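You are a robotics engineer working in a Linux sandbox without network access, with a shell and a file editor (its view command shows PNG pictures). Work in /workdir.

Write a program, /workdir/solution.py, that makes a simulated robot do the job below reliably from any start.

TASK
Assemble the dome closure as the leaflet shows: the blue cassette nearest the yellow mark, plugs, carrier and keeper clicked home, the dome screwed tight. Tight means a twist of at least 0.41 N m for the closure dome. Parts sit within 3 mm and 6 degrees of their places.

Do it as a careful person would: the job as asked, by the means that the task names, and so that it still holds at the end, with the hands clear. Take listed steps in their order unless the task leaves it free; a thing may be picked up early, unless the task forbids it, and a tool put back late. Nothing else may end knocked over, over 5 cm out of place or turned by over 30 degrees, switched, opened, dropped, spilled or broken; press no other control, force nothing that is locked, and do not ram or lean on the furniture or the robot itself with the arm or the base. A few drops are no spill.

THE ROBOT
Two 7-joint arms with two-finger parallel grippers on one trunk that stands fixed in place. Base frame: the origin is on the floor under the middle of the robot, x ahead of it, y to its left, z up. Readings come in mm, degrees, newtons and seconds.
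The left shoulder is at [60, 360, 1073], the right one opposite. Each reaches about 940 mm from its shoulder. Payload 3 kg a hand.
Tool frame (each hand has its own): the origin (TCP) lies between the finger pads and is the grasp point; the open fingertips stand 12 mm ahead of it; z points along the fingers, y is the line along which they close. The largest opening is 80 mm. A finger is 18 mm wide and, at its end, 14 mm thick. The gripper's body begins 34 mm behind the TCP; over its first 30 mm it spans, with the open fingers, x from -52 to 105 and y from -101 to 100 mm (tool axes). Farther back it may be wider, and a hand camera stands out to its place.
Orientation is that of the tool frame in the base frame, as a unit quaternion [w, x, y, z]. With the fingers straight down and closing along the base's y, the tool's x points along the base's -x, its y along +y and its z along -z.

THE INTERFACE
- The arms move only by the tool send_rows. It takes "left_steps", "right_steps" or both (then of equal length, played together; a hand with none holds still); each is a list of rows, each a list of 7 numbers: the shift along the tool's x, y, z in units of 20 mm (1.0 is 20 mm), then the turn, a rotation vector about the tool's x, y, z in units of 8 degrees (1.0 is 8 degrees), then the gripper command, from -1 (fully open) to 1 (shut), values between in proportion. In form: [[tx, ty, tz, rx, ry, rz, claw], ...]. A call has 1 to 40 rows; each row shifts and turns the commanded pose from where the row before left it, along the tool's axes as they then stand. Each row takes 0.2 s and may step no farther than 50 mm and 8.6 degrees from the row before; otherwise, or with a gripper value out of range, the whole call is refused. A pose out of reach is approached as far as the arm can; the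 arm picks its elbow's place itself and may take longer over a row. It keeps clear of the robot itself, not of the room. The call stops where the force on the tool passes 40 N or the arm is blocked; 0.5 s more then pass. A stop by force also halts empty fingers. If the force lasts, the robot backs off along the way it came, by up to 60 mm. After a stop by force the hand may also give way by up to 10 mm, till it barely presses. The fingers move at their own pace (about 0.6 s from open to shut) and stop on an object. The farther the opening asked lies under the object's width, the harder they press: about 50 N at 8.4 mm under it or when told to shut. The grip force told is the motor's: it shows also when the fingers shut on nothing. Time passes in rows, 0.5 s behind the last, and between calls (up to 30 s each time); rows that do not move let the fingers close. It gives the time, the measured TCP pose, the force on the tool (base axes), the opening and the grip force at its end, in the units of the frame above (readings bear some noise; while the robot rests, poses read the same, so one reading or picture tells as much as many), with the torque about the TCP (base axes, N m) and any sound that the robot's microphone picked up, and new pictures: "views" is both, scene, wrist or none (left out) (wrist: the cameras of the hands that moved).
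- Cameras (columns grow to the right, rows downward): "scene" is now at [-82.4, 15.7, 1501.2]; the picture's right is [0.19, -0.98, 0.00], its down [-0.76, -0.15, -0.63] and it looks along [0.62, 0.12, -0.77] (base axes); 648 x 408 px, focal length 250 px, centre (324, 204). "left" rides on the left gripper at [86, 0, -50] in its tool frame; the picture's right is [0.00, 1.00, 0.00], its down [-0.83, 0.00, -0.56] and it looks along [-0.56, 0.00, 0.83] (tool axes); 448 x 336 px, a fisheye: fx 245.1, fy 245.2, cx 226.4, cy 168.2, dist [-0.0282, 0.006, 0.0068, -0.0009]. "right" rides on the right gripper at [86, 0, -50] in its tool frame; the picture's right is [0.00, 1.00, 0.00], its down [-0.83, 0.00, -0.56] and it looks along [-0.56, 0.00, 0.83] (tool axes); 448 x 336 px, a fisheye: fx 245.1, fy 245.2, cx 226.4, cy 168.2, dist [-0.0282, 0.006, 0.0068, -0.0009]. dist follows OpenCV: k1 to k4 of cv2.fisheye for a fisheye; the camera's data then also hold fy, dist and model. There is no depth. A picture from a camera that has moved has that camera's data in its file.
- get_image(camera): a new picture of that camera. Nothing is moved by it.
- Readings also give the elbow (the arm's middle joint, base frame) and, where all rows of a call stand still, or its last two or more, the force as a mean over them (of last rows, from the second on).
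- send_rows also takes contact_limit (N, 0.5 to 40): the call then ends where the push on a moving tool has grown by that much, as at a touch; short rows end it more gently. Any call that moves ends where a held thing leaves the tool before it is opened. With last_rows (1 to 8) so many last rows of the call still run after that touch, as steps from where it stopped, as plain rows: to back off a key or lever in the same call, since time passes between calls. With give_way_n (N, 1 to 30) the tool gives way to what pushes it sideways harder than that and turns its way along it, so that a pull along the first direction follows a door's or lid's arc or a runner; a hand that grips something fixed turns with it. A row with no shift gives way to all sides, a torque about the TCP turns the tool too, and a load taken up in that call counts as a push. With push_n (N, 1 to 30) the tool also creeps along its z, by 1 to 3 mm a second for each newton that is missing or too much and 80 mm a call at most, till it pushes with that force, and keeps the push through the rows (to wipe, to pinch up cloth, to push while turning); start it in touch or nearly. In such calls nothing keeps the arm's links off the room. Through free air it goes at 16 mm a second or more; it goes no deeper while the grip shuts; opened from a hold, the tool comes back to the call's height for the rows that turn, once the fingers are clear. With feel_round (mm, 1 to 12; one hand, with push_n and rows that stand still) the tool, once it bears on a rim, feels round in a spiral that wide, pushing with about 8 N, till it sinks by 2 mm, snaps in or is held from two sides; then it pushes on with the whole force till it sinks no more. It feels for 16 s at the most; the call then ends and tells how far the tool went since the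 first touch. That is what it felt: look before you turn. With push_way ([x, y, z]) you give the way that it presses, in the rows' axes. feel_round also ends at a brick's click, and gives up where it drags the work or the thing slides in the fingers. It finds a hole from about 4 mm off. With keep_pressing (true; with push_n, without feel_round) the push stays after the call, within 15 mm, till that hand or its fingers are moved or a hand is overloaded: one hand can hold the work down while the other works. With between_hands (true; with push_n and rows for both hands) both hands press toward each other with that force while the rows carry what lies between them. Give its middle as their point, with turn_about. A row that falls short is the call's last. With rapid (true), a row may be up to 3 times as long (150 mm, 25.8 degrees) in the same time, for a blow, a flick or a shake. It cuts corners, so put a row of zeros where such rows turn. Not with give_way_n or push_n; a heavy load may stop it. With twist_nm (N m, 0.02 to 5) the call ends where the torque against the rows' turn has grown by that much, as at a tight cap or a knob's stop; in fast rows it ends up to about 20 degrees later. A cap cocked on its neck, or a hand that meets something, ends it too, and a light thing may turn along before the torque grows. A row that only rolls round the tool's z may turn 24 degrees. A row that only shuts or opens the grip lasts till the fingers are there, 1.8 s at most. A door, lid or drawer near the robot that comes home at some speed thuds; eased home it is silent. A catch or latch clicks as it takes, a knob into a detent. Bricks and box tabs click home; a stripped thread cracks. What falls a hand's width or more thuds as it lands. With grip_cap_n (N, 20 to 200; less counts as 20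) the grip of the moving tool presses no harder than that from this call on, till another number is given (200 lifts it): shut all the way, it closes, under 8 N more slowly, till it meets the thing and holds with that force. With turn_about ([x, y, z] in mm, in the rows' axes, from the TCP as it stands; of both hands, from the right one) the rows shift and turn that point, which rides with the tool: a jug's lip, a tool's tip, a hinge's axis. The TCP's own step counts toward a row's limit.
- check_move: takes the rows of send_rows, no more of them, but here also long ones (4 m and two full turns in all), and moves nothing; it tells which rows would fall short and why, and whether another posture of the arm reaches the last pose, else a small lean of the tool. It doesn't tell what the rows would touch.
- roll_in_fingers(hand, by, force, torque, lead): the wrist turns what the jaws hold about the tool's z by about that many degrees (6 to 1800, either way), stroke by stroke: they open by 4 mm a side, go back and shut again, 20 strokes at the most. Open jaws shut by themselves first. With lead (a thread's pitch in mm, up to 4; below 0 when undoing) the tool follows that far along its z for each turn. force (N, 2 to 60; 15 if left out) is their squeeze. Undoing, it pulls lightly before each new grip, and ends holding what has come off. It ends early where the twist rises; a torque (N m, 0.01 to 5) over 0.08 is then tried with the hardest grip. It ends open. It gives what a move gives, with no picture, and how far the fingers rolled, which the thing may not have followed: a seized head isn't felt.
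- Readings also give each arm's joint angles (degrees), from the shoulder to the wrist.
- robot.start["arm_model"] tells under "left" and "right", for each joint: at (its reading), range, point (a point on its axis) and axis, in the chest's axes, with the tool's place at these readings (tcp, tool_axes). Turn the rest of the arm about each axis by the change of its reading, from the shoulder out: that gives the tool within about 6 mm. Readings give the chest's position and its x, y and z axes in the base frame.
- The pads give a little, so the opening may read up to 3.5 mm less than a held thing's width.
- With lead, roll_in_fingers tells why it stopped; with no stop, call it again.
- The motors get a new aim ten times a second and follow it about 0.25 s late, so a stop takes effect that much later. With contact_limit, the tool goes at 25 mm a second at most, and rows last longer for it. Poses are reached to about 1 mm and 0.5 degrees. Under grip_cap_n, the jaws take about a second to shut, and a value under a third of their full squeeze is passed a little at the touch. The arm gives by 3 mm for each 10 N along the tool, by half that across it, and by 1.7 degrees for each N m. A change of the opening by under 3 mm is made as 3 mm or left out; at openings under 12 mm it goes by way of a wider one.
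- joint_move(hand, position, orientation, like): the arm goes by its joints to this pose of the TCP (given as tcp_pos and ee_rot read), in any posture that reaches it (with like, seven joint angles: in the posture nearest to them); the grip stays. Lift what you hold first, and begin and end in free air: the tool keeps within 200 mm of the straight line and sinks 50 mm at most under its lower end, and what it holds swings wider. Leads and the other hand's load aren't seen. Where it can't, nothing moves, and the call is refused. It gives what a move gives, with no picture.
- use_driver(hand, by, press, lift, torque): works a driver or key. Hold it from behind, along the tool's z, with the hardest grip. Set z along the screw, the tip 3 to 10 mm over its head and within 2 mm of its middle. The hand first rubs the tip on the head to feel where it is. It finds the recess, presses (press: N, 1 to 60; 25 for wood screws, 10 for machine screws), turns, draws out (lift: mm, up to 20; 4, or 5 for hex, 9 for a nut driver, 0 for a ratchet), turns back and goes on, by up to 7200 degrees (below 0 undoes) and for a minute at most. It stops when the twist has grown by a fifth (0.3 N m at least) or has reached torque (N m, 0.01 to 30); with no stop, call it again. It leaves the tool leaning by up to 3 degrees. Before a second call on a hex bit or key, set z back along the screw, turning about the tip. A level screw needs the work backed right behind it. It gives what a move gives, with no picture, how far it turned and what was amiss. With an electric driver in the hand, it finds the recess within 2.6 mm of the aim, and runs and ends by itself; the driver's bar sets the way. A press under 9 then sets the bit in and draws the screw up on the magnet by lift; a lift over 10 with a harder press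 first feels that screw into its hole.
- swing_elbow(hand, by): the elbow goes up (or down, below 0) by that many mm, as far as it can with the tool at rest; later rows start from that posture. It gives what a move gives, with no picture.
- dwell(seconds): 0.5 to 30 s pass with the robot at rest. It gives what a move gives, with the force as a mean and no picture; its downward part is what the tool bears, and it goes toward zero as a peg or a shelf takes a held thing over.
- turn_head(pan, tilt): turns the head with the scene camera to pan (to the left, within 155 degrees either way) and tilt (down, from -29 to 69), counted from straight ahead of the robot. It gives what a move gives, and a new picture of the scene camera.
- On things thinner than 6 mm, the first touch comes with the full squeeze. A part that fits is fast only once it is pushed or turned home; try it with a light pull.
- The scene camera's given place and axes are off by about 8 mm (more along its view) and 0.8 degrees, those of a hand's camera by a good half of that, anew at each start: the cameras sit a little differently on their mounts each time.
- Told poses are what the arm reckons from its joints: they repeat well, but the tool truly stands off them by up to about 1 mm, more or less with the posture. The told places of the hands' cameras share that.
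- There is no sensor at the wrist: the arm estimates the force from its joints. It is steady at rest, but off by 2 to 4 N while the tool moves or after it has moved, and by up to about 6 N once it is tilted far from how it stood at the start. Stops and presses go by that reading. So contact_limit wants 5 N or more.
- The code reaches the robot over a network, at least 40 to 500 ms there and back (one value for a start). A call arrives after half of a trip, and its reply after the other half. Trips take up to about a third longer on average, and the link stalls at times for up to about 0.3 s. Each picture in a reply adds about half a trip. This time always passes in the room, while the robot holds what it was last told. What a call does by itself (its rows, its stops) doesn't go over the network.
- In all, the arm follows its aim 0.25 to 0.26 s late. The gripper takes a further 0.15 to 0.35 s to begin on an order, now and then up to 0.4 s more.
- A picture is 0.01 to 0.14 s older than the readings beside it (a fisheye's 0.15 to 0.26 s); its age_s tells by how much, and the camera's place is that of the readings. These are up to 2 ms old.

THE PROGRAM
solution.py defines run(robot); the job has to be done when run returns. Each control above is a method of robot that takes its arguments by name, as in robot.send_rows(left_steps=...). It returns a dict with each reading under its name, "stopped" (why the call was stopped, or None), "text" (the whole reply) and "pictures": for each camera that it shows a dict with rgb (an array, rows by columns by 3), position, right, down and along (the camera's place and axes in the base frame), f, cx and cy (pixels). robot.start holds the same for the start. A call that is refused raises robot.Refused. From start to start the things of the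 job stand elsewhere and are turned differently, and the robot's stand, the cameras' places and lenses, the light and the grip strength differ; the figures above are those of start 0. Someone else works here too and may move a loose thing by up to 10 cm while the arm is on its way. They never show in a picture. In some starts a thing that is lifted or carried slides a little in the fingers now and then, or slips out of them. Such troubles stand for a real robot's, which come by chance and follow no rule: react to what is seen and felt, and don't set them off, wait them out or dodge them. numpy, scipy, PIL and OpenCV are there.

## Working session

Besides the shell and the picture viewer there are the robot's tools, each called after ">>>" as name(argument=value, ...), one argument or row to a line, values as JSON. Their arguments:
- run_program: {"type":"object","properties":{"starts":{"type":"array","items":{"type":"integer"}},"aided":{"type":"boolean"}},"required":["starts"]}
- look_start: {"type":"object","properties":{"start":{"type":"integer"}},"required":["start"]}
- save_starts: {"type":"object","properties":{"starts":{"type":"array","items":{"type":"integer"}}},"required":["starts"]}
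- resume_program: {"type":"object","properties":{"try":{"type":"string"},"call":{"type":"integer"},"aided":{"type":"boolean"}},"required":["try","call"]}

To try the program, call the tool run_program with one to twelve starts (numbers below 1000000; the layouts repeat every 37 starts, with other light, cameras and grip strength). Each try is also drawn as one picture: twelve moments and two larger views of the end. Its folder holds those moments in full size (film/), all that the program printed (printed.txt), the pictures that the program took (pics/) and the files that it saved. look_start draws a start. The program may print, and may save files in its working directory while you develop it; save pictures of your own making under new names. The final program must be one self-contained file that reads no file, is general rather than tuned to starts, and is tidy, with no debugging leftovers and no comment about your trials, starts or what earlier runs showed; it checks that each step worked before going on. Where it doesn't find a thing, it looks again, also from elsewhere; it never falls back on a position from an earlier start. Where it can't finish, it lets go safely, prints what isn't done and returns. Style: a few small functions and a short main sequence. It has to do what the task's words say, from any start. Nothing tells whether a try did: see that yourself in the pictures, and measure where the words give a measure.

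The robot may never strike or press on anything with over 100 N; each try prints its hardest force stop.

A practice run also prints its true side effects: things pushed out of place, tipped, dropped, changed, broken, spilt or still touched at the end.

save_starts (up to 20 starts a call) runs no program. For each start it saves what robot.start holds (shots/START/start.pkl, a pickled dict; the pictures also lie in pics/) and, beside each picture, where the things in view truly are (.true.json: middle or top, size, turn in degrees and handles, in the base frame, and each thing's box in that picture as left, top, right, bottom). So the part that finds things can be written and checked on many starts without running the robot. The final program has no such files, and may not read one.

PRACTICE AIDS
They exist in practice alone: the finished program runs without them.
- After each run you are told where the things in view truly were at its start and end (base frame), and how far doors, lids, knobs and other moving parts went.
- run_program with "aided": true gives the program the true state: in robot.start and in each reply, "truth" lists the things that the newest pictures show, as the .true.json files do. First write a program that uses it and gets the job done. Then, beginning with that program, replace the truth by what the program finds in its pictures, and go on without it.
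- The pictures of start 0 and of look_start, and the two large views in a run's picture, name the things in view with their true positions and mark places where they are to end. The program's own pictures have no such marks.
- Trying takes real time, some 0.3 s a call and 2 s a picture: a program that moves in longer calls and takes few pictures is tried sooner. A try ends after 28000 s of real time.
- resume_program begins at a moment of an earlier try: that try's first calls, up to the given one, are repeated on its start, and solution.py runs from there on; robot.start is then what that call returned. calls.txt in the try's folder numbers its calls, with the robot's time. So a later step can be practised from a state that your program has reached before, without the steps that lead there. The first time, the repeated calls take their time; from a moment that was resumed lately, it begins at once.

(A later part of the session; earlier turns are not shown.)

```bash
cd /workdir/dev; ls; cat build.sh; wc -l p[0-9]*.py
```

```text
build.sh
c1.py
c2.py
c3.py
cl.py
e1.py
e2.py
e3.py
e4.py
ed.py
f1.py
f2.py
f3.py
f4.py
f5.py
f6.py
fake.py
h1.py
h2.py
h3.py
h4.py
kin0.py
lab.py
labcases.pkl
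lg.py
lib0.py
load.py
m1.pkl
m1.py
m2.py
m3.pkl
m3.py
m4.py
m5.py
meas.py
mkres.py
mksv.py
o.sh
p00_head.py
p10_geom.py
p20_parts.py
p30_vision.py
p40_arm.py
p50_plan.py
p55_find.py
p57_fallen.py
p60_bench.py
p70_steps.py
p80_screw.py
pv.py
q1.py
q2.py
rp.py
sh2.py
sheet.py
surveys.pkl
sv.py
sv2.py
t1.py
t10.py
t11.py
t12.py
t13.py
t2.py
t3.py
t4.py
t5.py
t6.py
t7.py
t8.py
t9.py
tans.pkl
u1.py
u2.py
u3.py
u4.py
u5.py
u6.py
u7.py
u8.py
u9.py
v1.py
v2.py
v3.py
v4.py
v5.py
v6.py
vis0.py
w1.py
w10.py
w11.py
w12.py
w13.py
w2.py
w3.py
w4.py
w5.py
w6.py
w7.py
w8.py
w9.py
x1.py
x2.py
x3.py
x4.py
x5.py
x6.py
x_chaos.py
x_lab.py
x_lib.py
x_log.py
x_res.py
x_truth.py
y1.py
y2.py
y3.py
y4.py
y5.py
y6.py
y7.py
y8.py
y9.py
y_t.py
z1.py
z2.py
z3.py
z4.py
z5.py
z6.py
z7.py
z8.py
#!/bin/bash
# build.sh [extra files]  -> solution.py
cd /workdir/dev; cat p[0-9]*.py "$@" > ../solution.py; python -m py_compile ../solution.py && rm -rf ../__pycache__
   14 p00_head.py
  177 p10_geom.py
   47 p20_parts.py
  176 p30_vision.py
  244 p40_arm.py
  199 p50_plan.py
  113 p55_find.py
   62 p57_fallen.py
  137 p60_bench.py
  334 p70_steps.py
  122 p80_screw.py
 1625 total
```

```bash
cd /workdir/dev; cat p80_screw.py p70_steps.py
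```

```text
# ---------------------------------------------------------------- screwing the dome on

SWEEP = Shape(cyl(125, 208, 300), cyl(75, 300, 480))
PITCH, SCREWED = 3, 32  # the thread's pitch, and the height of the dome's rim when it is down
TIGHT = 0.7  # N m; well over the 0.41 asked for, since the arms read a twist only roughly


def forearm(way):
    return np.linspace(*way.arm.chain.forward(way.angles[None])[1][0, 3:5], 20)


def screw_ways(bench):
    """A way to hold one of the base's lugs and one for the other hand to turn the knob, well apart; None if none."""
    base, dome, knob, pairs = bench.base, bench.dome, bench.dome.kind.grips[0], []
    tools = [dome.pose @ like @ knob.pose for like in ROUND]
    for hold in pickups(bench.arms, base, base.pose):
        turner = next(arm for arm in bench.arms if arm is not hold.arm)
        free = HAND.gap(hold.tool, SWEEP, base.pose) > 25 and np.hypot(*(forearm(hold) - dome.middle)[:, :2].T).min() > 190
        way = free and best_way(turner, dome, knob, tools, knob.opening, 150)
        gap = np.linalg.norm(forearm(hold)[:, None] - forearm(way), axis=2).min() if way else 0
        if gap > 195 and hold.cost + way.cost < 1.5:
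            pairs.append((hold.cost + way.cost - min(gap, 260) / 100, hold, way))
    return min(pairs, key=itemgetter(0))[1:] if pairs else None


def twist(holder, turner):
    """The twist between the hands about the turning one's axis, as they read it at rest."""
    torques = []
    for arm in (turner, holder):
        arm.order(arm.robot.dwell, seconds=0.5)
        lever = (arm.pose - turner.pose)[:3, 3] / 1000
        torques.append(arm.read("torque")[2] + np.cross(lever, arm.read("mean force"))[2])
    note('twist', np.round(torques, 2))
    return (torques[0] - torques[1]) / 2


def spin_down(turner):
    """Turns the knob stroke by stroke till the twist rises."""
    for _ in range(4):
        turner.order(turner.robot.roll_in_fingers, hand=turner.side, by=900, force=20, torque=0.45, lead=PITCH)
        say(turner, 'rolled')
        if "twist at the wrist rose" in turner.reply["text"]:
            return
        if turner.width < 30:
            raise Trouble("the dome's knob isn't held")
    raise Trouble("the dome doesn't come to a stop")


def tighten(holder, turner):
    """Turns the knob on by half degrees till the twist is reached."""
    slack = twist(holder, turner)
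    turner.grip(0, grip_cap_n=200)
    for _ in range(30):
        if twist(holder, turner) - slack > TIGHT:
            return
        turner.send([[0, 0, 0, 0, 0, 0.5]])
    raise Trouble("the twist doesn't rise")


def gauge(view, base, dome, sunk=0.0):
    """Measures the dome's height on the base, after the knob was felt to sink by so much."""
    expected = lifted(dome.pose, -sunk)
    fit = measure([view], dome, expected, [2, 2, 5, 1, 1, 1])
    note('dome', 'down', fit, expected)
    height = (fit.pose if fit.quality > 0.25 else expected)[2, 3] - TABLE
    base.mounted[dome] = shift(z=np.clip(height, SCREWED, dome.seat[2, 3]))
    base.put(base.pose)
    return height


def screw(bench, dome):
    """Holds the base with one hand and screws the dome down with the other; returns whether it is tight."""
    base, ways = bench.base, screw_ways(bench)
    if not ways:
        if not slide_base(bench, lambda: screw_ways(bench)):
            raise Trouble("the base can't be moved to where both hands reach it")
        return False
    hold, way = ways
    turner, knob = way.arm, inv(dome.pose) @ way.tool
    hold_lug(bench, hold)
    turner.travel(lifted(way.tool, 150), way.angles)
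    turner.move(lifted(way.tool, 50))
    turner.grip(way.grip.opening)
    view = turner.look()
    gauge(view, base, dome)
    track(view, base)
    grip = dome.pose @ knob
    turner.move(grip, pace=5, contact_limit=10)
    spin_down(turner)
    sunk = (grip - turner.pose)[2, 3]
    tighten(hold.arm, turner)
    let_go(turner)
    height = gauge(turner.look(), base, dome, sunk)
    if height > SCREWED + 3.5:
        turner.move(turner.pose @ shift(z=50), pace=5, contact_limit=10)
        turner.order(turner.robot.roll_in_fingers, hand=turner.side, by=-90 - max(sunk, 0) / PITCH * 360, force=40, lead=-PITCH)
        turner.grip(way.grip.opening)
        raise Trouble("the dome has stuck before it was down")
    turner.move(lifted(turner.pose, 100))
    clear_hands(bench)
    return True


# ---------------------------------------------------------------- the job

def run(robot):
    bench = Bench(robot)
    try:
        for arm in bench.arms:
            arm.calibrate()
        bench.take_stock()
        for part in bench.parts:
            persist(bench, advance, part)
        persist(bench, screw, bench.dome)
        print("The closure is assembled and its dome is tight.")
    except Trouble as trouble:
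        missing = [f"the {part.name} isn't set in" for part in bench.parts if part not in bench.base.mounted]
        print(f"Stopped: {trouble}. Not done: " + ", ".join(missing + ["the dome isn't screwed tight."]))
        with suppress(Trouble):
            clear_hands(bench)


# ---------------------------------------------------------------- the steps of the job

FLAT = [3, 3, 1, 0.2, 0.2, 3]
FIRM, LOOSE = [0.5, 0.8, 0.5, 0.8, 1.5, 0.8], [4, 0.8, 4, 0.8, 8, 0.8]
PROBES = [(0, 0), (1.5, 0), (-1.5, 0), (0, 1.3), (0, -1.3), (3, 0), (-3, 0)]


def track(view, thing):
    """Corrects the pose of a thing that was seen a moment ago, unless it is hidden."""
    fit = measure([view], thing, thing.pose, FLAT)
    note(thing.name, 'tracked', fit, thing.pose)
    if fit.count > 40:
        if fit.quality < 0.2 or np.linalg.norm(apply(fit.pose, thing.shape.mid) - thing.middle) > 6:
            raise Moved(f"the {thing.name} isn't where it was")
        thing.put(fit.pose)


def check_load(arm, view):
    """Checks that the part is still held, and corrects its pose where it has slid in the fingers."""
    part = arm.load
    if abs(arm.width - part.grip.width + 1) > 3 or arm.width < 1.5:
        raise Trouble(f"the {part.name} isn't held as it should be")
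    firm, loose = (measure([view], part, part.pose, slack, arm.pose) for slack in (FIRM, LOOSE))
    note(part.name, 'held', firm, part.pose, arm.pose)
    note(part.name, '  loose', loose, part.pose, arm.pose)
    if firm.count > 30 and max(firm.quality, loose.quality) < 0.35:
        raise Trouble(f"the {part.name} isn't seen in the fingers as it was taken")
    if firm.count > 30 and loose.quality > firm.quality + 0.2:
        part.pose, part.in_hand = loose.pose, inv(arm.pose) @ loose.pose


def coloured(view, thing, pose):
    """The share of the thing's visible surface that has its colour, if it has this pose."""
    (points, normals), blockers = thing.shape.facets, view.toward(thing, (thing.shape, pose)).blockers
    points = apply(pose, points[~view.hidden(apply(pose, points + 1.5 * normals), blockers)])
    points = points[view.shows(view.project(points))]
    return view.likeness(points, thing.colour).mean() if len(points) else 0


def seated(view, part, seat):
    """Whether the view shows the part in its seat, or just short of it."""
    fit = measure([view], part, seat, [1.5, 1.5, 3, 3, 3, 2])
    note(part.name, 'seated', fit, seat); note('   colour', round(coloured(view, part, fit.pose), 2))
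    off = apply(fit.pose, part.shape.mid) - apply(seat, part.shape.mid)
    return fit.quality > 0.33 and coloured(view, part, fit.pose) > 0.35 and \
        np.hypot(*off[:2]) < 3 and off[2] < (8 if part.kind.press else 4)


def reach_for(bench, way, thing):
    """Brings the open fingers round the thing, checking on the way that it stays; returns the grip's pose."""
    arm, grip = way.arm, inv(thing.pose) @ way.tool
    bench.go(way, way.tool @ shift(z=-50))
    arm.grip(way.grip.opening)
    track(arm.look(), thing)
    tool = off_table(thing.pose @ grip, way.grip.opening)
    grip = inv(thing.pose) @ tool
    arm.move(tool @ shift(z=-25), pace=10, contact_limit=15)
    arm.move(tool, pace=5, contact_limit=12)
    track(arm.look(), thing)
    return thing.pose @ grip


def take(bench, way, part):
    arm, tool = way.arm, reach_for(bench, way, bench.stand if part in bench.stand.mounted else part)
    miss = (inv(arm.pose) @ tool)[:3, 3] * [1, 0, 1]
    arm.grip(0, grip_cap_n=20 if part is bench.ring else 200)
    bench.stand.mounted.pop(part, None)
    for each in bench.arms:
        each.clicked = False
    arm.load, part.grip, part.in_hand, part.astray = part, way.grip, shift(*miss) @ inv(tool) @ part.pose, True
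    arm.move(lifted(arm.pose, 45), pace=10)
    check_load(arm, arm.look())


def let_go(arm):
    arm.load = None
    if arm.opening == 0:
        arm.grip(arm.width + 11)
    arm.glide(arm.pose @ shift(z=-50), pace=15)


def put_down(bench, arm, stages, hover=30):
    """Sets the held part on the table, in the first of these poses that the arm can reach."""
    part = arm.load
    way = next(filter(None, (placing(arm, part, part.grip, part.in_hand, stage, hover) for stage in stages)), None)
    if not way:
        raise Trouble(f"no place to put the {part.name}")
    bench.go(way, lifted(way.tool, hover))
    arm.glide(lifted(way.tool, -1.5), pace=4, contact_limit=6)
    let_go(arm)
    part.pose = way.tool @ part.in_hand


def restage(bench, move, part):
    take(bench, move.pick, part)
    put_down(bench, move.pick.arm, [move.goal])
    part.astray = False


def hold_lug(bench, hold):
    reach_for(bench, hold, bench.base)
    if abs(hold.arm.grip(0, grip_cap_n=200) - hold.grip.width) > 2:
        raise Trouble("the base's lug isn't held")


def slide_path(base, hold, goal):
    """The poses in which a hand that holds a lug slides the base to the goal; None if the way isn't free."""
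    way, yaw, chain = (goal - base.pose)[:3, 3], turn_between(base.pose, goal)[2], hold.arm.chain
    poses = [shift(*way * t) @ base.pose @ turn(z=yaw * t) for t in np.linspace(0, 1, 12)[1:]]
    tools = np.array(poses) @ inv(base.pose) @ hold.tool
    angles, strain = chain.solve(tools, np.tile(hold.angles, (len(tools), 1)))
    free = all(clearance(base.others, tool, hold.grip.opening, joints) > 2 and
               all(base.shape.gap(pose, t.shape, t.pose) >= base.shape.gap(base.pose, t.shape, t.pose, 3) for t in base.others)
               for pose, tool, joints in zip(poses, tools, chain.forward(angles)[1]))
    return tools if free and strain.max() < 3 else None


def slide_base(bench, suits):
    """Slides the base by a lug to a roomy place that suits; returns whether there is one."""
    base = bench.base
    holds = pickups(bench.arms, base, base.pose)
    goals = sorted(stages(base, bench.spots), key=lambda goal: abs(turn_between(base.pose, goal)[2]) // 50)
    for goal, hold in product(goals, holds):
        path = slide_path(base, hold, goal) if apart(base.pose, goal) > 50 else None
        if path is not None and base.supposing(goal, suits):
            note('SLIDE', hold.arm.side, show(base.pose), show(goal))
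            hold_lug(bench, hold)
            hold.arm.move(*path, pace=6)
            base.put(goal)
            let_go(hold.arm)
            bench.start_afresh()
            bench.search(base)
            return True
    return False


def move_aside(bench, part, suits):
    """Moves the part's nearest loose neighbour whose absence suits; returns whether there is one."""
    fixed = {*bench.base.mounted, *bench.stand.pieces, bench.leaflet}
    for thing in sorted(set(part.others) - fixed, key=lambda t: np.linalg.norm(t.middle - part.middle)):
        if not thing.supposing(lifted(thing.pose, -1000), suits):
            continue
        note('ROOM', thing.name)
        if thing is bench.base and slide_base(bench, suits):
            return True
        picks = [] if thing is bench.base else pickups(bench.arms, thing, thing.pose)
        for move in filter(None, (cheapest_move(picks, thing, thing.pose, stage) for stage in stages(thing, bench.spots))):
            if thing.supposing(move.goal, suits):
                restage(bench, move, thing)
                return True
    return False


def drag_way(bench, part):
    """The way to set the shut fingertips on the part (None if none), and the pull toward its roomiest side."""
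    def room(pull):
        return sum(min(part.shape.gap(shift(*pull / k) @ part.pose, t.shape, t.pose) for t in part.others) for k in (1, 2, 4))

    pull, points = max((40 * like[:3, 0] for like in ROUND), key=room), apply(part.pose, part.shape.cloud)
    top = points[np.argmax(points[:, 2] - np.hypot(*(points - part.middle - pull / 4).T[:2]))]
    tools = [shift(*top + 13 * UP) @ like @ turn(y=pitch) @ DOWN for like, pitch in product(ROUND, (0, 25))]
    return easiest(bench.arms, part, Grip(None, 1, 0, 0), tools, 50), pull


def drag(bench, way, pull):
    arm = way.arm
    bench.go(way, lifted(way.tool, 50))
    arm.grip(0)
    arm.glide(lifted(way.tool, -8), pace=4, contact_limit=6)
    arm.glide(shift(*pull) @ arm.pose, pace=4, push_n=8, push_way=(-arm.pose[2, :3]).tolist())
    say(arm, 'dragged')
    arm.move(lifted(arm.pose, 60), pace=10)


def make_room(bench, part):
    """Moves aside what keeps the hands from the part, or else drags the part out, or else makes room for that."""
    if not move_aside(bench, part, lambda: pickups(bench.arms, part, part.pose)):
        way, pull = drag_way(bench, part)
        note('DRAG', part.name, pull, bool(way))
        if way:
            part.astray = True
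            drag(bench, way, pull)
        elif not move_aside(bench, part, lambda: drag_way(bench, part)[0]):
            raise Trouble(f"no way to take the {part.name}")


def line_up(bench, arm):
    """Brings the held part just over its seat; returns the seat's pose."""
    part, base, kind = arm.load, bench.base, arm.load.kind
    way = placing(arm, part, part.grip, part.in_hand, lifted(base.pose @ part.seat, kind.drop))
    if not way:
        raise Trouble(f"the {part.name} can't be set in as it is held")
    seat = inv(base.pose) @ lifted(way.tool, -kind.drop) @ part.in_hand
    bench.go(way, lifted(way.tool, kind.entry - kind.drop + 18))
    for height in (18, 4):
        arm.move(lifted(base.pose @ seat, kind.entry + height) @ inv(part.in_hand), pace=4, contact_limit=8)
        view = arm.look()
        check_load(arm, view)
        if part is not bench.dome:
            track(view, base)
    return base.pose @ seat


def press_home(arm):
    """Pushes straight down, harder and harder, till a click is heard."""
    for force in (22, 30):
        if not arm.clicked:
            arm.push(force)
    if not arm.clicked:
        arm.glide(lifted(arm.pose, -18), pace=0.7)
        say(arm, f'shove')


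def lower_in(arm, seat):
    """Lowers the held part into its seat, trying a little to each side where it lands on the rim."""
    part, kind = arm.load, arm.load.kind
    axes = unit([np.cross(arm.pose[:3, 1], UP), arm.pose[:3, 1] * [1, 1, 0]])

    def height():
        return (part.pose - seat)[2, 3]

    for probe in PROBES:
        aim = shift(*np.dot(probe, axes)) @ seat @ inv(part.in_hand)
        arm.move(lifted(aim, kind.entry + 3), pace=4)
        if not arm.glide(lifted(aim, -7), pace=3, contact_limit=6):
            raise Trouble(f"the {part.name} meets nothing at its seat")
        say(arm, f'in {probe}'); note('   off', show(inv(seat) @ part.pose))
        if kind.press:
            arm.push(12)
            if height() < kind.catch:
                press_home(arm)
        if arm.clicked or height() < (4 if kind.press else kind.catch):
            return
        arm.move(lifted(arm.pose, kind.entry + 3 - height()), pace=4)
        check_load(arm, arm.look())
    raise Trouble(f"the {part.name} doesn't go in")


def set_in(bench, arm):
    """Sets the held part into its seat and lets go; returns whether it is heard or seen to be home."""
    part = arm.load
    try:
        seat = line_up(bench, arm)
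    except Moved:
        arm.move(lifted(arm.pose, 50))
        bench.search(bench.base)
        seat = line_up(bench, arm)
    if part is bench.ring:
        arm.move(lifted(seat, part.kind.drop) @ inv(part.in_hand), pace=3, contact_limit=6)
    else:
        lower_in(arm, seat)
    let_go(arm)
    part.pose = seat
    return arm.clicked if part.kind.press else seated(arm.look(), part, seat)


def press_on(bench, part, seat):
    """Presses a part that stands in its seat with the fingertips; returns whether it is home."""
    press = part.kind.press
    tools = [seat @ like @ press.pose for like in part.kind.likes]
    way = easiest(bench.arms, part, press, tools, 30)
    if not way:
        raise Trouble(f"no way to press the {part.name} home")
    arm = way.arm
    bench.go(way, lifted(way.tool, 30))
    track(arm.look(), bench.base)
    tool = bench.base.pose @ part.seat @ inv(seat) @ way.tool
    arm.grip(press.opening, grip_cap_n=200)
    arm.move(lifted(tool, 15), pace=5)
    touched = arm.glide(lifted(tool, -7), pace=3, contact_limit=6)
    if touched:
        press_home(arm)
    home = arm.clicked or touched and (arm.pose - tool)[2, 3] < 2.5
    arm.move(lifted(arm.pose, 40), pace=10)
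    return home


def carry(bench, part, seat):
    """Takes a part to its seat, or to a place for a better grip; returns whether it is home."""
    move = plan(bench.arms, part, seat, stages(part, bench.spots))
    if not move:
        return make_room(bench, part)
    note('PLAN', part.name, move.pick.arm.side, [i for i, g in enumerate(part.kind.grips) if g is move.pick.grip], round(move.cost, 1), 'direct' if move.goal is seat else show(move.goal))
    if move.goal is not seat:
        return restage(bench, move, part)
    take(bench, move.pick, part)
    return set_in(bench, move.pick.arm)


def advance(bench, part):
    """Looks at a part and does what it needs next; returns whether it is home."""
    seat, sought = bench.base.pose @ part.seat, bench.stand if part in bench.stand.mounted else part
    views = bench.look_at(sought.middle)
    if np.linalg.norm((part.pose - seat)[:2, 3]) < 10 and any(seated(view, part, seat) for view in views):
        home = not part.kind.press or any(arm.clicked for arm in bench.arms) or press_on(bench, part, seat)
    else:
        bench.search(sought, views)
        home = carry(bench, part, lifted(seat, part.kind.drop))
    if home:
        bench.base.mounted[part], part.pose = part.seat, bench.base.pose @ part.seat
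    return home


def clear_hands(bench):
    """Sets down whatever is held, from well above since it may have swung in the fingers, and draws the hands back."""
    for arm in sorted(bench.arms, key=lambda arm: -arm.pose[2, 3]):
        if arm.load and arm.grip(0) > 1.5:
            hover = 20 + 2 * arm.load.shape.half.max()
            arm.glide(lifted(arm.pose, hover), pace=5)
            put_down(bench, arm, stages(arm.load, bench.spots), hover)
        elif arm.load or not arm.parked:
            let_go(arm)
        arm.park()


def persist(bench, step, part):
    """Repeats a step till it is done; after a trouble, with free hands and a new look at the base."""
    troubled = False
    bench.start_afresh()
    for _ in range(15):
        try:
            if troubled:
                clear_hands(bench)
                bench.search(bench.base)
            troubled = False
            if step(bench, part):
                return
        except Trouble as trouble:
            print(f"{part.name}: {trouble}; trying again")
            for arm in bench.arms: say(arm, 'TROUBLE')
            troubled = True
    raise Trouble(f"the {part.name} keeps failing")
```

```bash
cd /workdir/dev; cat p00_head.py p10_geom.py p20_parts.py p30_vision.py
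```

```text
"""Assembles the dome closure: ring, plugs, carrier, cassettes, keeper, dome."""
from collections import namedtuple
from contextlib import suppress
from copy import copy
from functools import cached_property, lru_cache, reduce
from itertools import islice, permutations, product
from operator import itemgetter

import cv2
import numpy as np
from scipy.fft import irfft2, rfft2
from scipy.spatial.transform import Rotation


# ---------------------------------------------------------------- geometry
# Lengths are in mm, angles in degrees; a pose is a 4 x 4 matrix.

TABLE = 740.0
UP = np.array([0.0, 0.0, 1.0])
inv = np.linalg.inv


def unit(v):
    v = np.asarray(v, float)
    return v / np.maximum(np.linalg.norm(v, axis=-1, keepdims=True), 1e-9)


def shift(x=0.0, y=0.0, z=0.0):
    pose = np.eye(4)
    pose[:3, 3] = x, y, z
    return pose


def turn(x=0.0, y=0.0, z=0.0):
    pose = np.eye(4)
    pose[:3, :3] = cv2.Rodrigues(np.radians([float(x), float(y), float(z)]))[0]
    return pose


def nudge(six):
    return shift(*six[:3]) @ turn(*six[3:6])


def turn_between(a, b):
    """Rotation vector that takes pose a to pose b, in a's axes."""
    return Rotation.from_matrix(a[:3, :3].T @ b[:3, :3]).as_rotvec(degrees=True)


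def apply(pose, points):
    return np.asarray(points, float) @ pose[:3, :3].T + pose[:3, 3]


def lifted(pose, height):
    return shift(z=height) @ pose


def apart(a, b):
    """How far poses differ, with a degree counted as 2 mm."""
    return np.linalg.norm((a - b)[..., :3, :] * [81, 81, 81, 1], axis=(-2, -1))


def lean(pose):
    """How far a tool's fingers are from pointing straight down."""
    return np.degrees(np.arccos(np.clip(-pose[..., 2, 2], -1, 1)))


def box(x0, x1, y0, y1, z0, z1, solid=True, seen=True):
    low, high = np.array([x0, y0, z0], float), np.array([x1, y1, z1], float)
    return Block(False, (low + high) / 2, np.abs(high - low) / 2, solid, seen)


def cyl(r, z0, z1, x=0.0, y=0.0, solid=True, seen=True):
    return Block(True, np.array([x, y, (z0 + z1) / 2]), np.array([r, r, (z1 - z0) / 2]), solid, seen)


Block = namedtuple("Block", "round mid half solid seen")


class Shape:
    """Boxes and upright cylinders, added or cut away in turn; 'seen' ones give edges to match."""

    def __init__(self, *blocks):
        self.blocks = blocks
        low = np.min([b.mid - b.half for b in blocks], axis=0)
        high = np.max([b.mid + b.half for b in blocks], axis=0)
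        self.mid, self.half = (low + high) / 2, (high - low) / 2
        self.cell = max(self.half.max() / 14, 1.2)

    def distance(self, points):
        result = np.full(points.shape[:-1], 1e6)
        for b in self.blocks:
            d = np.abs(points - b.mid)
            if b.round:
                parts = [np.hypot(d[..., 0], d[..., 1]) - b.half[0], d[..., 2] - b.half[2]]
            else:
                parts = [d[..., i] - b.half[i] for i in range(3)]
            d = np.sqrt(sum(np.maximum(p, 0) ** 2 for p in parts)) + np.minimum(reduce(np.maximum, parts), 0)
            result = np.minimum(result, d) if b.solid else np.maximum(result, -d)
        return result

    def _spread(self, length):
        n = max(int(length / min(0.8 * self.cell, 2.5)), 1)
        return (np.arange(n) + 0.5) / n * 2 - 1

    @cached_property
    def creases(self):
        """Points on the sharp outer edges, and the edges' directions there."""
        points, ways = [], []
        for b in (b for b in self.blocks if b.seen):
            if b.round:
                for end, a in product((-1, 1), np.pi * self._spread(2 * np.pi * b.half[0])):
                    points.append(b.mid + b.half * [np.cos(a), np.sin(a), end])
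                    ways.append([-np.sin(a), np.cos(a), 0])
                continue
            for axis, s, t in product(range(3), (-1, 1), (-1, 1)):
                for u in self._spread(2 * b.half[axis]):
                    points.append(b.mid + b.half * np.roll([u, s, t], axis))
                    ways.append(np.eye(3)[axis])
        points, ways = np.array(points), np.array(ways)
        a = unit(np.cross(ways, UP) + np.abs(ways[:, 2:]) * [1, 0, 0])
        b = np.cross(ways, a)
        filled = sum(self.distance(points + 0.2 * (s * a + t * b)) < 0 for s, t in product((-1, 1), repeat=2))
        return points[filled == 1], ways[filled == 1]

    @cached_property
    def skin(self):
        """Points on the solid blocks' edges and flanks, for finding collisions."""
        points = []
        for b in (b for b in self.blocks if b.solid):
            if b.round:
                angles, heights = np.arange(24) * np.pi / 12, np.linspace(-1, 1, 2 + int(b.half[2] / 10))
                points += [b.mid + b.half * [np.cos(a), np.sin(a), h] for a, h in product(angles, heights)]
            else:
                points += [b.mid + b.half * np.roll([u, s, t], axis) for axis, s, t in product(range(3), (-1, 1), (-1, 1))
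                           for u in np.linspace(-1, 1, 3 + int(b.half[axis] / 5))]
        return np.array(points)

    @cached_property
    def cloud(self):
        """Points that lie densely over the whole surface, for drawing silhouettes."""
        grid = np.stack(np.meshgrid(*(np.linspace(m - h, m + h, 2 + int(3 * h / self.cell))
                                      for m, h in zip(self.mid, self.half - 0.2))), -1).reshape(-1, 3)
        return grid[np.abs(self.distance(grid) / self.cell + 0.4) < 0.4]

    @cached_property
    def facets(self):
        """Some points scattered over the outer surface, and the normals there."""
        points = self.mid + (self.half + 1) * np.random.default_rng(0).uniform(-1, 1, (20000, 3))
        points = points[np.abs(self.distance(points) - 0.5) < 0.5]
        normals = unit(np.transpose([self.distance(points + d) - self.distance(points - d) for d in 0.1 * np.eye(3)]))
        points -= 1.3 * normals
        outer = ((normals * (points - self.mid)).sum(1) > 0) & (self.distance(points) < -0.1)
        return points[outer][:200], normals[outer][:200]

    def gap(self, pose, other, other_pose, enough=40.0):
        """The distance to another shape (below 0 where they overlap), counted up to 'enough'."""
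        result, relative = enough, inv(other_pose) @ pose
        for a, b, a_in_b in ((self, other, relative), (other, self, inv(relative))):
            points = apply(a_in_b, a.skin)
            near = (np.abs(points - b.mid) < b.half + result).all(1)
            result = b.distance(points[near]).min(initial=result)
        return result

    def levelled(self, pose):
        """The pose, tipped about the shape's middle till it lies on its nearest side."""
        axis = max([*pose[:3, :3].T, *-pose[:3, :3].T], key=itemgetter(2))
        tip = turn(*unit(np.cross(axis, UP)) * np.degrees(np.arccos(min(axis[2], 1))))
        return shift(*apply(pose, self.mid)) @ tip @ shift(*-apply(pose, self.mid)) @ pose

    def outline(self, eye):
        """The creases, and the cylinders' flanks as seen from the eye."""
        points, ways = map(list, self.creases)
        for b in (b for b in self.blocks if b.round and b.solid and b.seen):
            d = eye[:2] - b.mid[:2]
            if np.hypot(*d) > 1.05 * b.half[0]:
                for side, u in product((-1, 1), self._spread(2 * b.half[2])):
                    a = np.arctan2(d[1], d[0]) + side * np.arccos(b.half[0] / np.hypot(*d))
                    points.append(b.mid + b.half * [np.cos(a), np.sin(a), u])
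                    ways.append(UP)
        return np.array(points), np.array(ways)

    def crossed(self, starts, ways, reach):
        """Whether each ray passes through the shape within its reach."""
        ways = np.where(np.abs(ways) < 1e-9, 1e-9, ways)
        a, b = (self.mid - self.half - starts) / ways, (self.mid + self.half - starts) / ways
        enter = np.maximum(np.minimum(a, b).max(1), 0)
        leave = np.minimum(np.maximum(a, b).min(1), reach)
        hit = enter < leave
        depth = enter[hit, None] + (leave - enter)[hit, None] * np.linspace(0.02, 1, 40) ** 1.6
        hit[hit] = (self.distance(starts[hit, None] + depth[..., None] * ways[hit, None]) < -0.12).any(1)
        return hit


# ---------------------------------------------------------------- the parts
# Each part's frame has its origin under its middle and stands as the part is assembled.
# The base's lugs lie along its x; its yellow mark is on the -y side.

BASE = Shape(
    cyl(45, 0, 16, seen=False), cyl(53, 16, 23.6, seen=False), cyl(42, 23.6, 42, seen=False),
    box(-57, 57, -11, 11, 4, 23.6, seen=False), box(-93, 93, -11, 11, 4, 23.6),
    cyl(3.9, 4, 23.6, x=82.1, solid=False), cyl(3.9, 4, 23.6, x=-82.1, solid=False),
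    cyl(40, 42, 44.3), box(-32.2, 32.2, -18.2, 18.2, 44.3, 52), box(-30.5, 30.5, -16.5, 16.5, 44.3, 52, solid=False),
    *(cyl(r, 44.3, 51.2, y=y, solid=r > 8) for y in (-29, 29) for r in (9.2, 7.2)))
RING = Shape(cyl(49, 0, 8), cyl(42.9, 0, 8, solid=False))
PLUG = Shape(cyl(6, 0, 7.9), cyl(7.95, 7.9, 21.5))
CARRIER = Shape(box(-29, 29, -15, 15, 0, 67.6), box(-21.1, 21.1, -15, 15, 9.5, 67.6, solid=False))
CASSETTE = Shape(box(-24.5, 24.5, -3, 3, 0, 79.8))
KEEPER = Shape(box(-27.9, 27.9, -15.4, 15.4, 0, 13.7), box(-25.4, 25.4, -12.9, 12.9, 0, 10, solid=False))
DOME = Shape(cyl(47, 0, 116), cyl(43.7, 0, 112, solid=False), cyl(47, 116, 118, seen=False),
             cyl(41, 118, 125, seen=False), cyl(31, 125, 130, seen=False), cyl(21.9, 130, 144))
STAND = Shape(box(-36, 36, -64, 64, 0, 8), *(box(-28.2, 28.2, y - 6.5, y + 6.5, 8, 26) for y in (-42, 0, 42)))
LEAFLET = Shape(box(-210.3, 210.3, 0, 2, 3.5, 306.5), box(-210, 210, 2, 80, 40, 290, seen=False),
                *(box(-201, 201, 0, 0.5, z, z + 87, solid=False) for z in (11.5, 99.5, 187.5)))

# The edges of one finger that its hand's camera sees, from the face of its pad.
FINGER_EDGES = np.array([
    [8.59, 1.01, 9.23, 8.69, 8.01, 9.28], [8.79, 9.48, -4.5, 8.55, 9.47, 8.49],
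    [-8.93, 1.0, -5.83, -9.05, 6.99, -5.91], [7.0, 8.13, -6.32, -7.0, 8.12, -6.31],
    [8.84, 9.2, -8.18, 9.8, 15.78, -19.65], [8.74, 14.31, 8.0, 8.73, 14.47, -3.99],
    [9.22, 16.03, -7.35, 9.74, 24.23, -20.49], [-9.46, 9.18, -8.14, -10.39, 14.56, -17.22]]).reshape(-1, 2, 3)
CAMERA_MOUNT = shift(86, 0, -50.6) @ turn(y=-34.2) @ turn(z=90)


class Fingers(Shape):
    """A hand's fingers and body, in its tool frame."""

    def __init__(self, opening):
        self.pad = opening / 2
        steps = ((0, 15.5, -7, 12.2), (7, 22, -16, -7), (11, 27, -36, -16))
        super().__init__(box(-22, 22, -103, 103, -110, -33),
                         *(box(-10, 10, s * (self.pad + a - 0.5), s * (self.pad + b), z0, z1)
                           for s in (-1, 1) for a, b, z0, z1 in steps))

    def outline(self, eye):
        ends = FINGER_EDGES + [0, self.pad, 0]
        a, b = np.concatenate([ends, ends * [1, -1, 1]]).transpose(1, 0, 2)
        t = np.linspace(0, 1, 10)[:, None, None]
        return (a + t * (b - a)).reshape(-1, 3), np.tile(unit(b - a), (10, 1))


# ---------------------------------------------------------------- measuring poses in pictures

CREASE = 0.3
Fit = namedtuple("Fit", "pose quality count")


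def sample(image, pixels, how=cv2.INTER_CUBIC):
    p = np.atleast_2d(*np.clip(np.moveaxis(pixels, -1, 0), -1e4, 1e4).astype(np.float32))
    return cv2.remap(image, *p, how, borderMode=cv2.BORDER_REPLICATE)


def tints(rgb):
    """Each pixel's lightness, redness and blueness against the table's, which is the warmest common colour."""
    values = np.log(rgb + 4) @ np.float32([[1 / 12, 1, 0], [1 / 12, -1, -1], [1 / 12, 0, 1]])
    bright, reds, blues = values[values[..., 0] > 0.9], np.arange(-0.1, 0.24, 0.01), np.arange(-0.33, 0.02, 0.01)
    counts = cv2.GaussianBlur(np.histogram2d(*bright.T[1:], [reds, blues])[0], (0, 0), 1.5)
    blue, red = cv2.minMaxLoc(counts * np.exp(5 * reds[1:, None] - 10 * blues[1:]))[3]
    table = bright[np.linalg.norm(bright[:, 1:] - [reds[red], blues[blue]], axis=1) < 0.04]
    return np.maximum(values - np.median(table if len(table) else values[0], 0), np.float32([-0.3, -9, -9]))


class View:
    """A hand camera's picture with its pose, and the shapes (with their poses) that may hide things in it."""

    def __init__(self, picture, pose, blockers=()):
        self.lens, self.pose, self.eye, self.blockers = picture, pose, pose[:3, 3], list(blockers)
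        self.rgb = cv2.GaussianBlur(picture["rgb"].astype(np.float32), (0, 0), 0.7)
        self.tints, self.twins = tints(self.rgb), []

    def toward(self, thing, *blockers):
        """This view, with all the other things as blockers too."""
        view = copy(self)
        view.blockers = [*self.blockers, *blockers, *((t.shape, t.pose) for t in thing.others)]
        return view

    def only_for(self, thing):
        """Likewise, and other things of about its colour also blank out what lies before them."""
        view = self.toward(thing)
        view.twins = [t.shape for t in thing.others if np.linalg.norm(np.subtract(t.colour, thing.colour)) < 0.3]
        return view

    def project(self, points):
        lens, c = self.lens, (points - self.eye) @ self.pose[:3, :3]
        r = np.hypot(c[..., 0], c[..., 1])
        angle = np.arctan2(r, c[..., 2])
        scale = angle * np.polyval([*lens["dist"][::-1], 1], np.minimum(angle, 1.5) ** 2) / np.maximum(r, 1e-9)
        return c[..., :2] * scale[..., None] * [lens["f"], lens["fy"]] + [lens["cx"], lens["cy"]]

    def shows(self, pixels):
        middle = np.array(self.rgb.shape[1::-1]) / 2
        return (np.abs(pixels - middle) < middle - 4).all(-1) & (np.linalg.norm(pixels - middle, axis=-1) < 240)

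    def likeness(self, points, *colours):
        """How much the picture has one of these colours where the points lie, from 0 to 1."""
        seen, best = sample(self.tints, self.project(points)), 0
        for colour in colours:
            scale = np.minimum(np.linalg.norm(seen, axis=-1), 0.6 * np.linalg.norm(colour)) if any(colour) else 0.15
            best = np.maximum(best, 1 / (1 + (np.linalg.norm(seen - colour, axis=-1) / (scale + 1e-6)) ** 4))
        return best

    def hidden(self, points, blockers):
        ways, reach = unit(self.eye - points), np.linalg.norm(self.eye - points, axis=1)
        result = np.zeros(len(points), bool)
        for shape, pose in blockers:
            result |= shape.crossed(apply(inv(pose), points), ways @ pose[:3, :3], reach)
        return result

    @cached_property
    def depths(self):
        """Roughly how far each pixel sees before one of the known things is in the way."""
        result = np.full(self.rgb.shape[:2], 1e4, np.float32)
        for shape, pose in self.blockers:
            points = apply(pose, shape.cloud)
            pixels, far = self.project(points), np.linalg.norm(points - self.eye, axis=1)
            keep = self.shows(pixels)
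            if keep.any():
                own = np.full_like(result, 1e4)
                np.minimum.at(own, tuple(pixels[keep].astype(int).T[::-1]), np.float32(far[keep]) * (shape not in self.twins))
                dot = int(shape.cell * self.lens["f"] / np.median(far[keep]) * 0.45) * 2 + 3
                result = np.minimum(result, cv2.erode(own, np.ones((dot, dot))))
        return result

    def sees(self, points):
        pixels = self.project(points)
        return self.shows(pixels) & (sample(self.depths, pixels, cv2.INTER_NEAREST) > np.linalg.norm(points - self.eye, axis=-1))

    def edges(self, shape, pose):
        """The shape's visible edge points (in its frame), their pixels, the edges' normals there, and their weights.

        An edge counts for less where it is foreshortened, and where it is only a crease within the outline.
        """
        eye = apply(inv(pose), self.eye)
        points, ways = shape.outline(eye)
        pixels, rays = self.project(apply(pose, points)), unit(points - eye)
        along = self.project(apply(pose, points + 0.1 * ways)) - pixels
        keep, weights = self.shows(pixels), np.ones(len(points))
        if not isinstance(shape, Fingers):
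            keep[keep] = ~self.hidden(apply(pose, points[keep]), [(shape, pose), *self.blockers])
            weights = np.linalg.norm(np.cross(ways, rays), axis=1) * np.where(shape.distance(points + rays) < 0, CREASE, 1)
        return points[keep], pixels[keep], unit(along[keep])[:, ::-1] * [-1, 1], weights[keep]

    def contrast(self, pixels, normals, span):
        """Colour change per pixel along each normal, at half-pixel offsets within the span."""
        offsets = np.arange(-2 * span - 1, 2 * span + 2) / 2
        line = pixels[:, None] + offsets[:, None] * normals[:, None]
        side = normals[:, None, ::-1] * [1, -1]
        profile = sum(sample(self.rgb, line + k * side) for k in (-1, 0, 1)) / 3
        return offsets[1:-1], np.linalg.norm(profile[:, 2:] - profile[:, :-2], axis=2)


def nearest_edges(offsets, contrast, reach):
    """For each profile, the offset of the likeliest edge and a weight for its strength."""
    before, at, after = contrast[:, :-2], contrast[:, 1:-1], contrast[:, 2:]
    score = at / (at + 15) * ((at > before) & (at >= after)) * np.exp(-0.5 * (offsets[1:-1] / reach) ** 2)
    pick = np.arange(len(score)), score.argmax(1)
    a, b, c = before[pick], at[pick], after[pick]
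    fine = np.clip(0.25 * (a - c) / np.minimum(a - 2 * b + c, -1e-6), -0.25, 0.25)
    return offsets[1:-1][pick[1]] + fine, b ** 2 / (b ** 2 + 10 ** 2) * (score[pick] > 0)


def linearise(sights, place, x, span):
    """Contrast profiles across the model's edges, how each edge moves with the six freedoms, and its share."""
    profiles, slopes, shares = [], [], []
    for view, shape, offset in sights:
        points, pixels, normals, weights = view.edges(shape, place(x) @ offset)
        if len(points):
            offsets, contrast = view.contrast(pixels, normals, span)
            moved = [view.project(apply(place(x + 0.01 * d) @ offset, points)) for d in np.eye(6)]
            profiles.append(contrast)
            slopes.append(((np.array(moved) - pixels) * normals).sum(-1).T / 0.01)
            shares += list(weights)
    return (offsets, np.vstack(profiles), np.vstack(slopes), np.divide(shares, sum(shares))) if profiles else None


def best_guess(offsets, contrast, slopes, shares, slack):
    """Of many random displacements, the one that lays the most model edges on picture edges."""
    peaks = cv2.dilate(contrast, np.ones((1, 5))) <= contrast
    score = cv2.GaussianBlur((peaks * contrast / (contrast + 15)).astype(np.float32), (11, 1), 2.2) * 5.5
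    rng, best = np.random.default_rng(0), np.zeros(6)
    for spread in (1.0, 0.25):
        tries = best + rng.normal(size=(2500, 6)) * slack * spread * np.linspace(0, 1.3, 2500)[:, None] ** 0.5
        column = np.clip(np.rint((tries @ slopes.T - offsets[0]) * 2).astype(int), 0, len(offsets) - 1)
        total = score[np.arange(len(score)), column] @ shares - 0.004 * ((tries / slack) ** 2).sum(1)
        best = tries[total.argmax()]
    return best


def refine(sights, pose, frame, slack, search=16, worth=25):
    """Fits a pose to the edges in the sights (view, shape, offset); slack is its doubt along and about frame's axes.

    Neighbouring edge points err alike, so together they count for no more than 'worth' separate ones.
    """
    slack, rest, x = np.array(slack, float), inv(frame) @ pose, np.zeros(6)

    def place(x):
        return frame @ nudge(x) @ rest

    model = linearise(sights, place, x, search) if search else None
    if model:
        x = best_guess(*model, slack)
    for reach in (2.0, 1.3, 0.9, 0.9):
        model = linearise(sights, place, x, 5)
        if not model:
            return Fit(pose, 0.0, 0)
        found, strength = nearest_edges(*model[:2], reach)
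        slopes, shares, step = *model[2:], np.zeros(6)
        for _ in range(5):
            doubt = (1 + ((slopes @ step - found) / (0.6 * reach)) ** 2) ** 2
            weight = 1.2 * min(worth, len(found)) * shares * strength / doubt
            normal = slopes.T @ (slopes * weight[:, None]) + np.diag(slack ** -2)
            step = np.linalg.solve(normal, slopes.T @ (weight * found) - x / slack ** 2)
        x = x + step
    agree = np.abs(slopes @ step - found) < 0.8
    return Fit(place(x), float(shares @ (strength * agree)), len(found))
```

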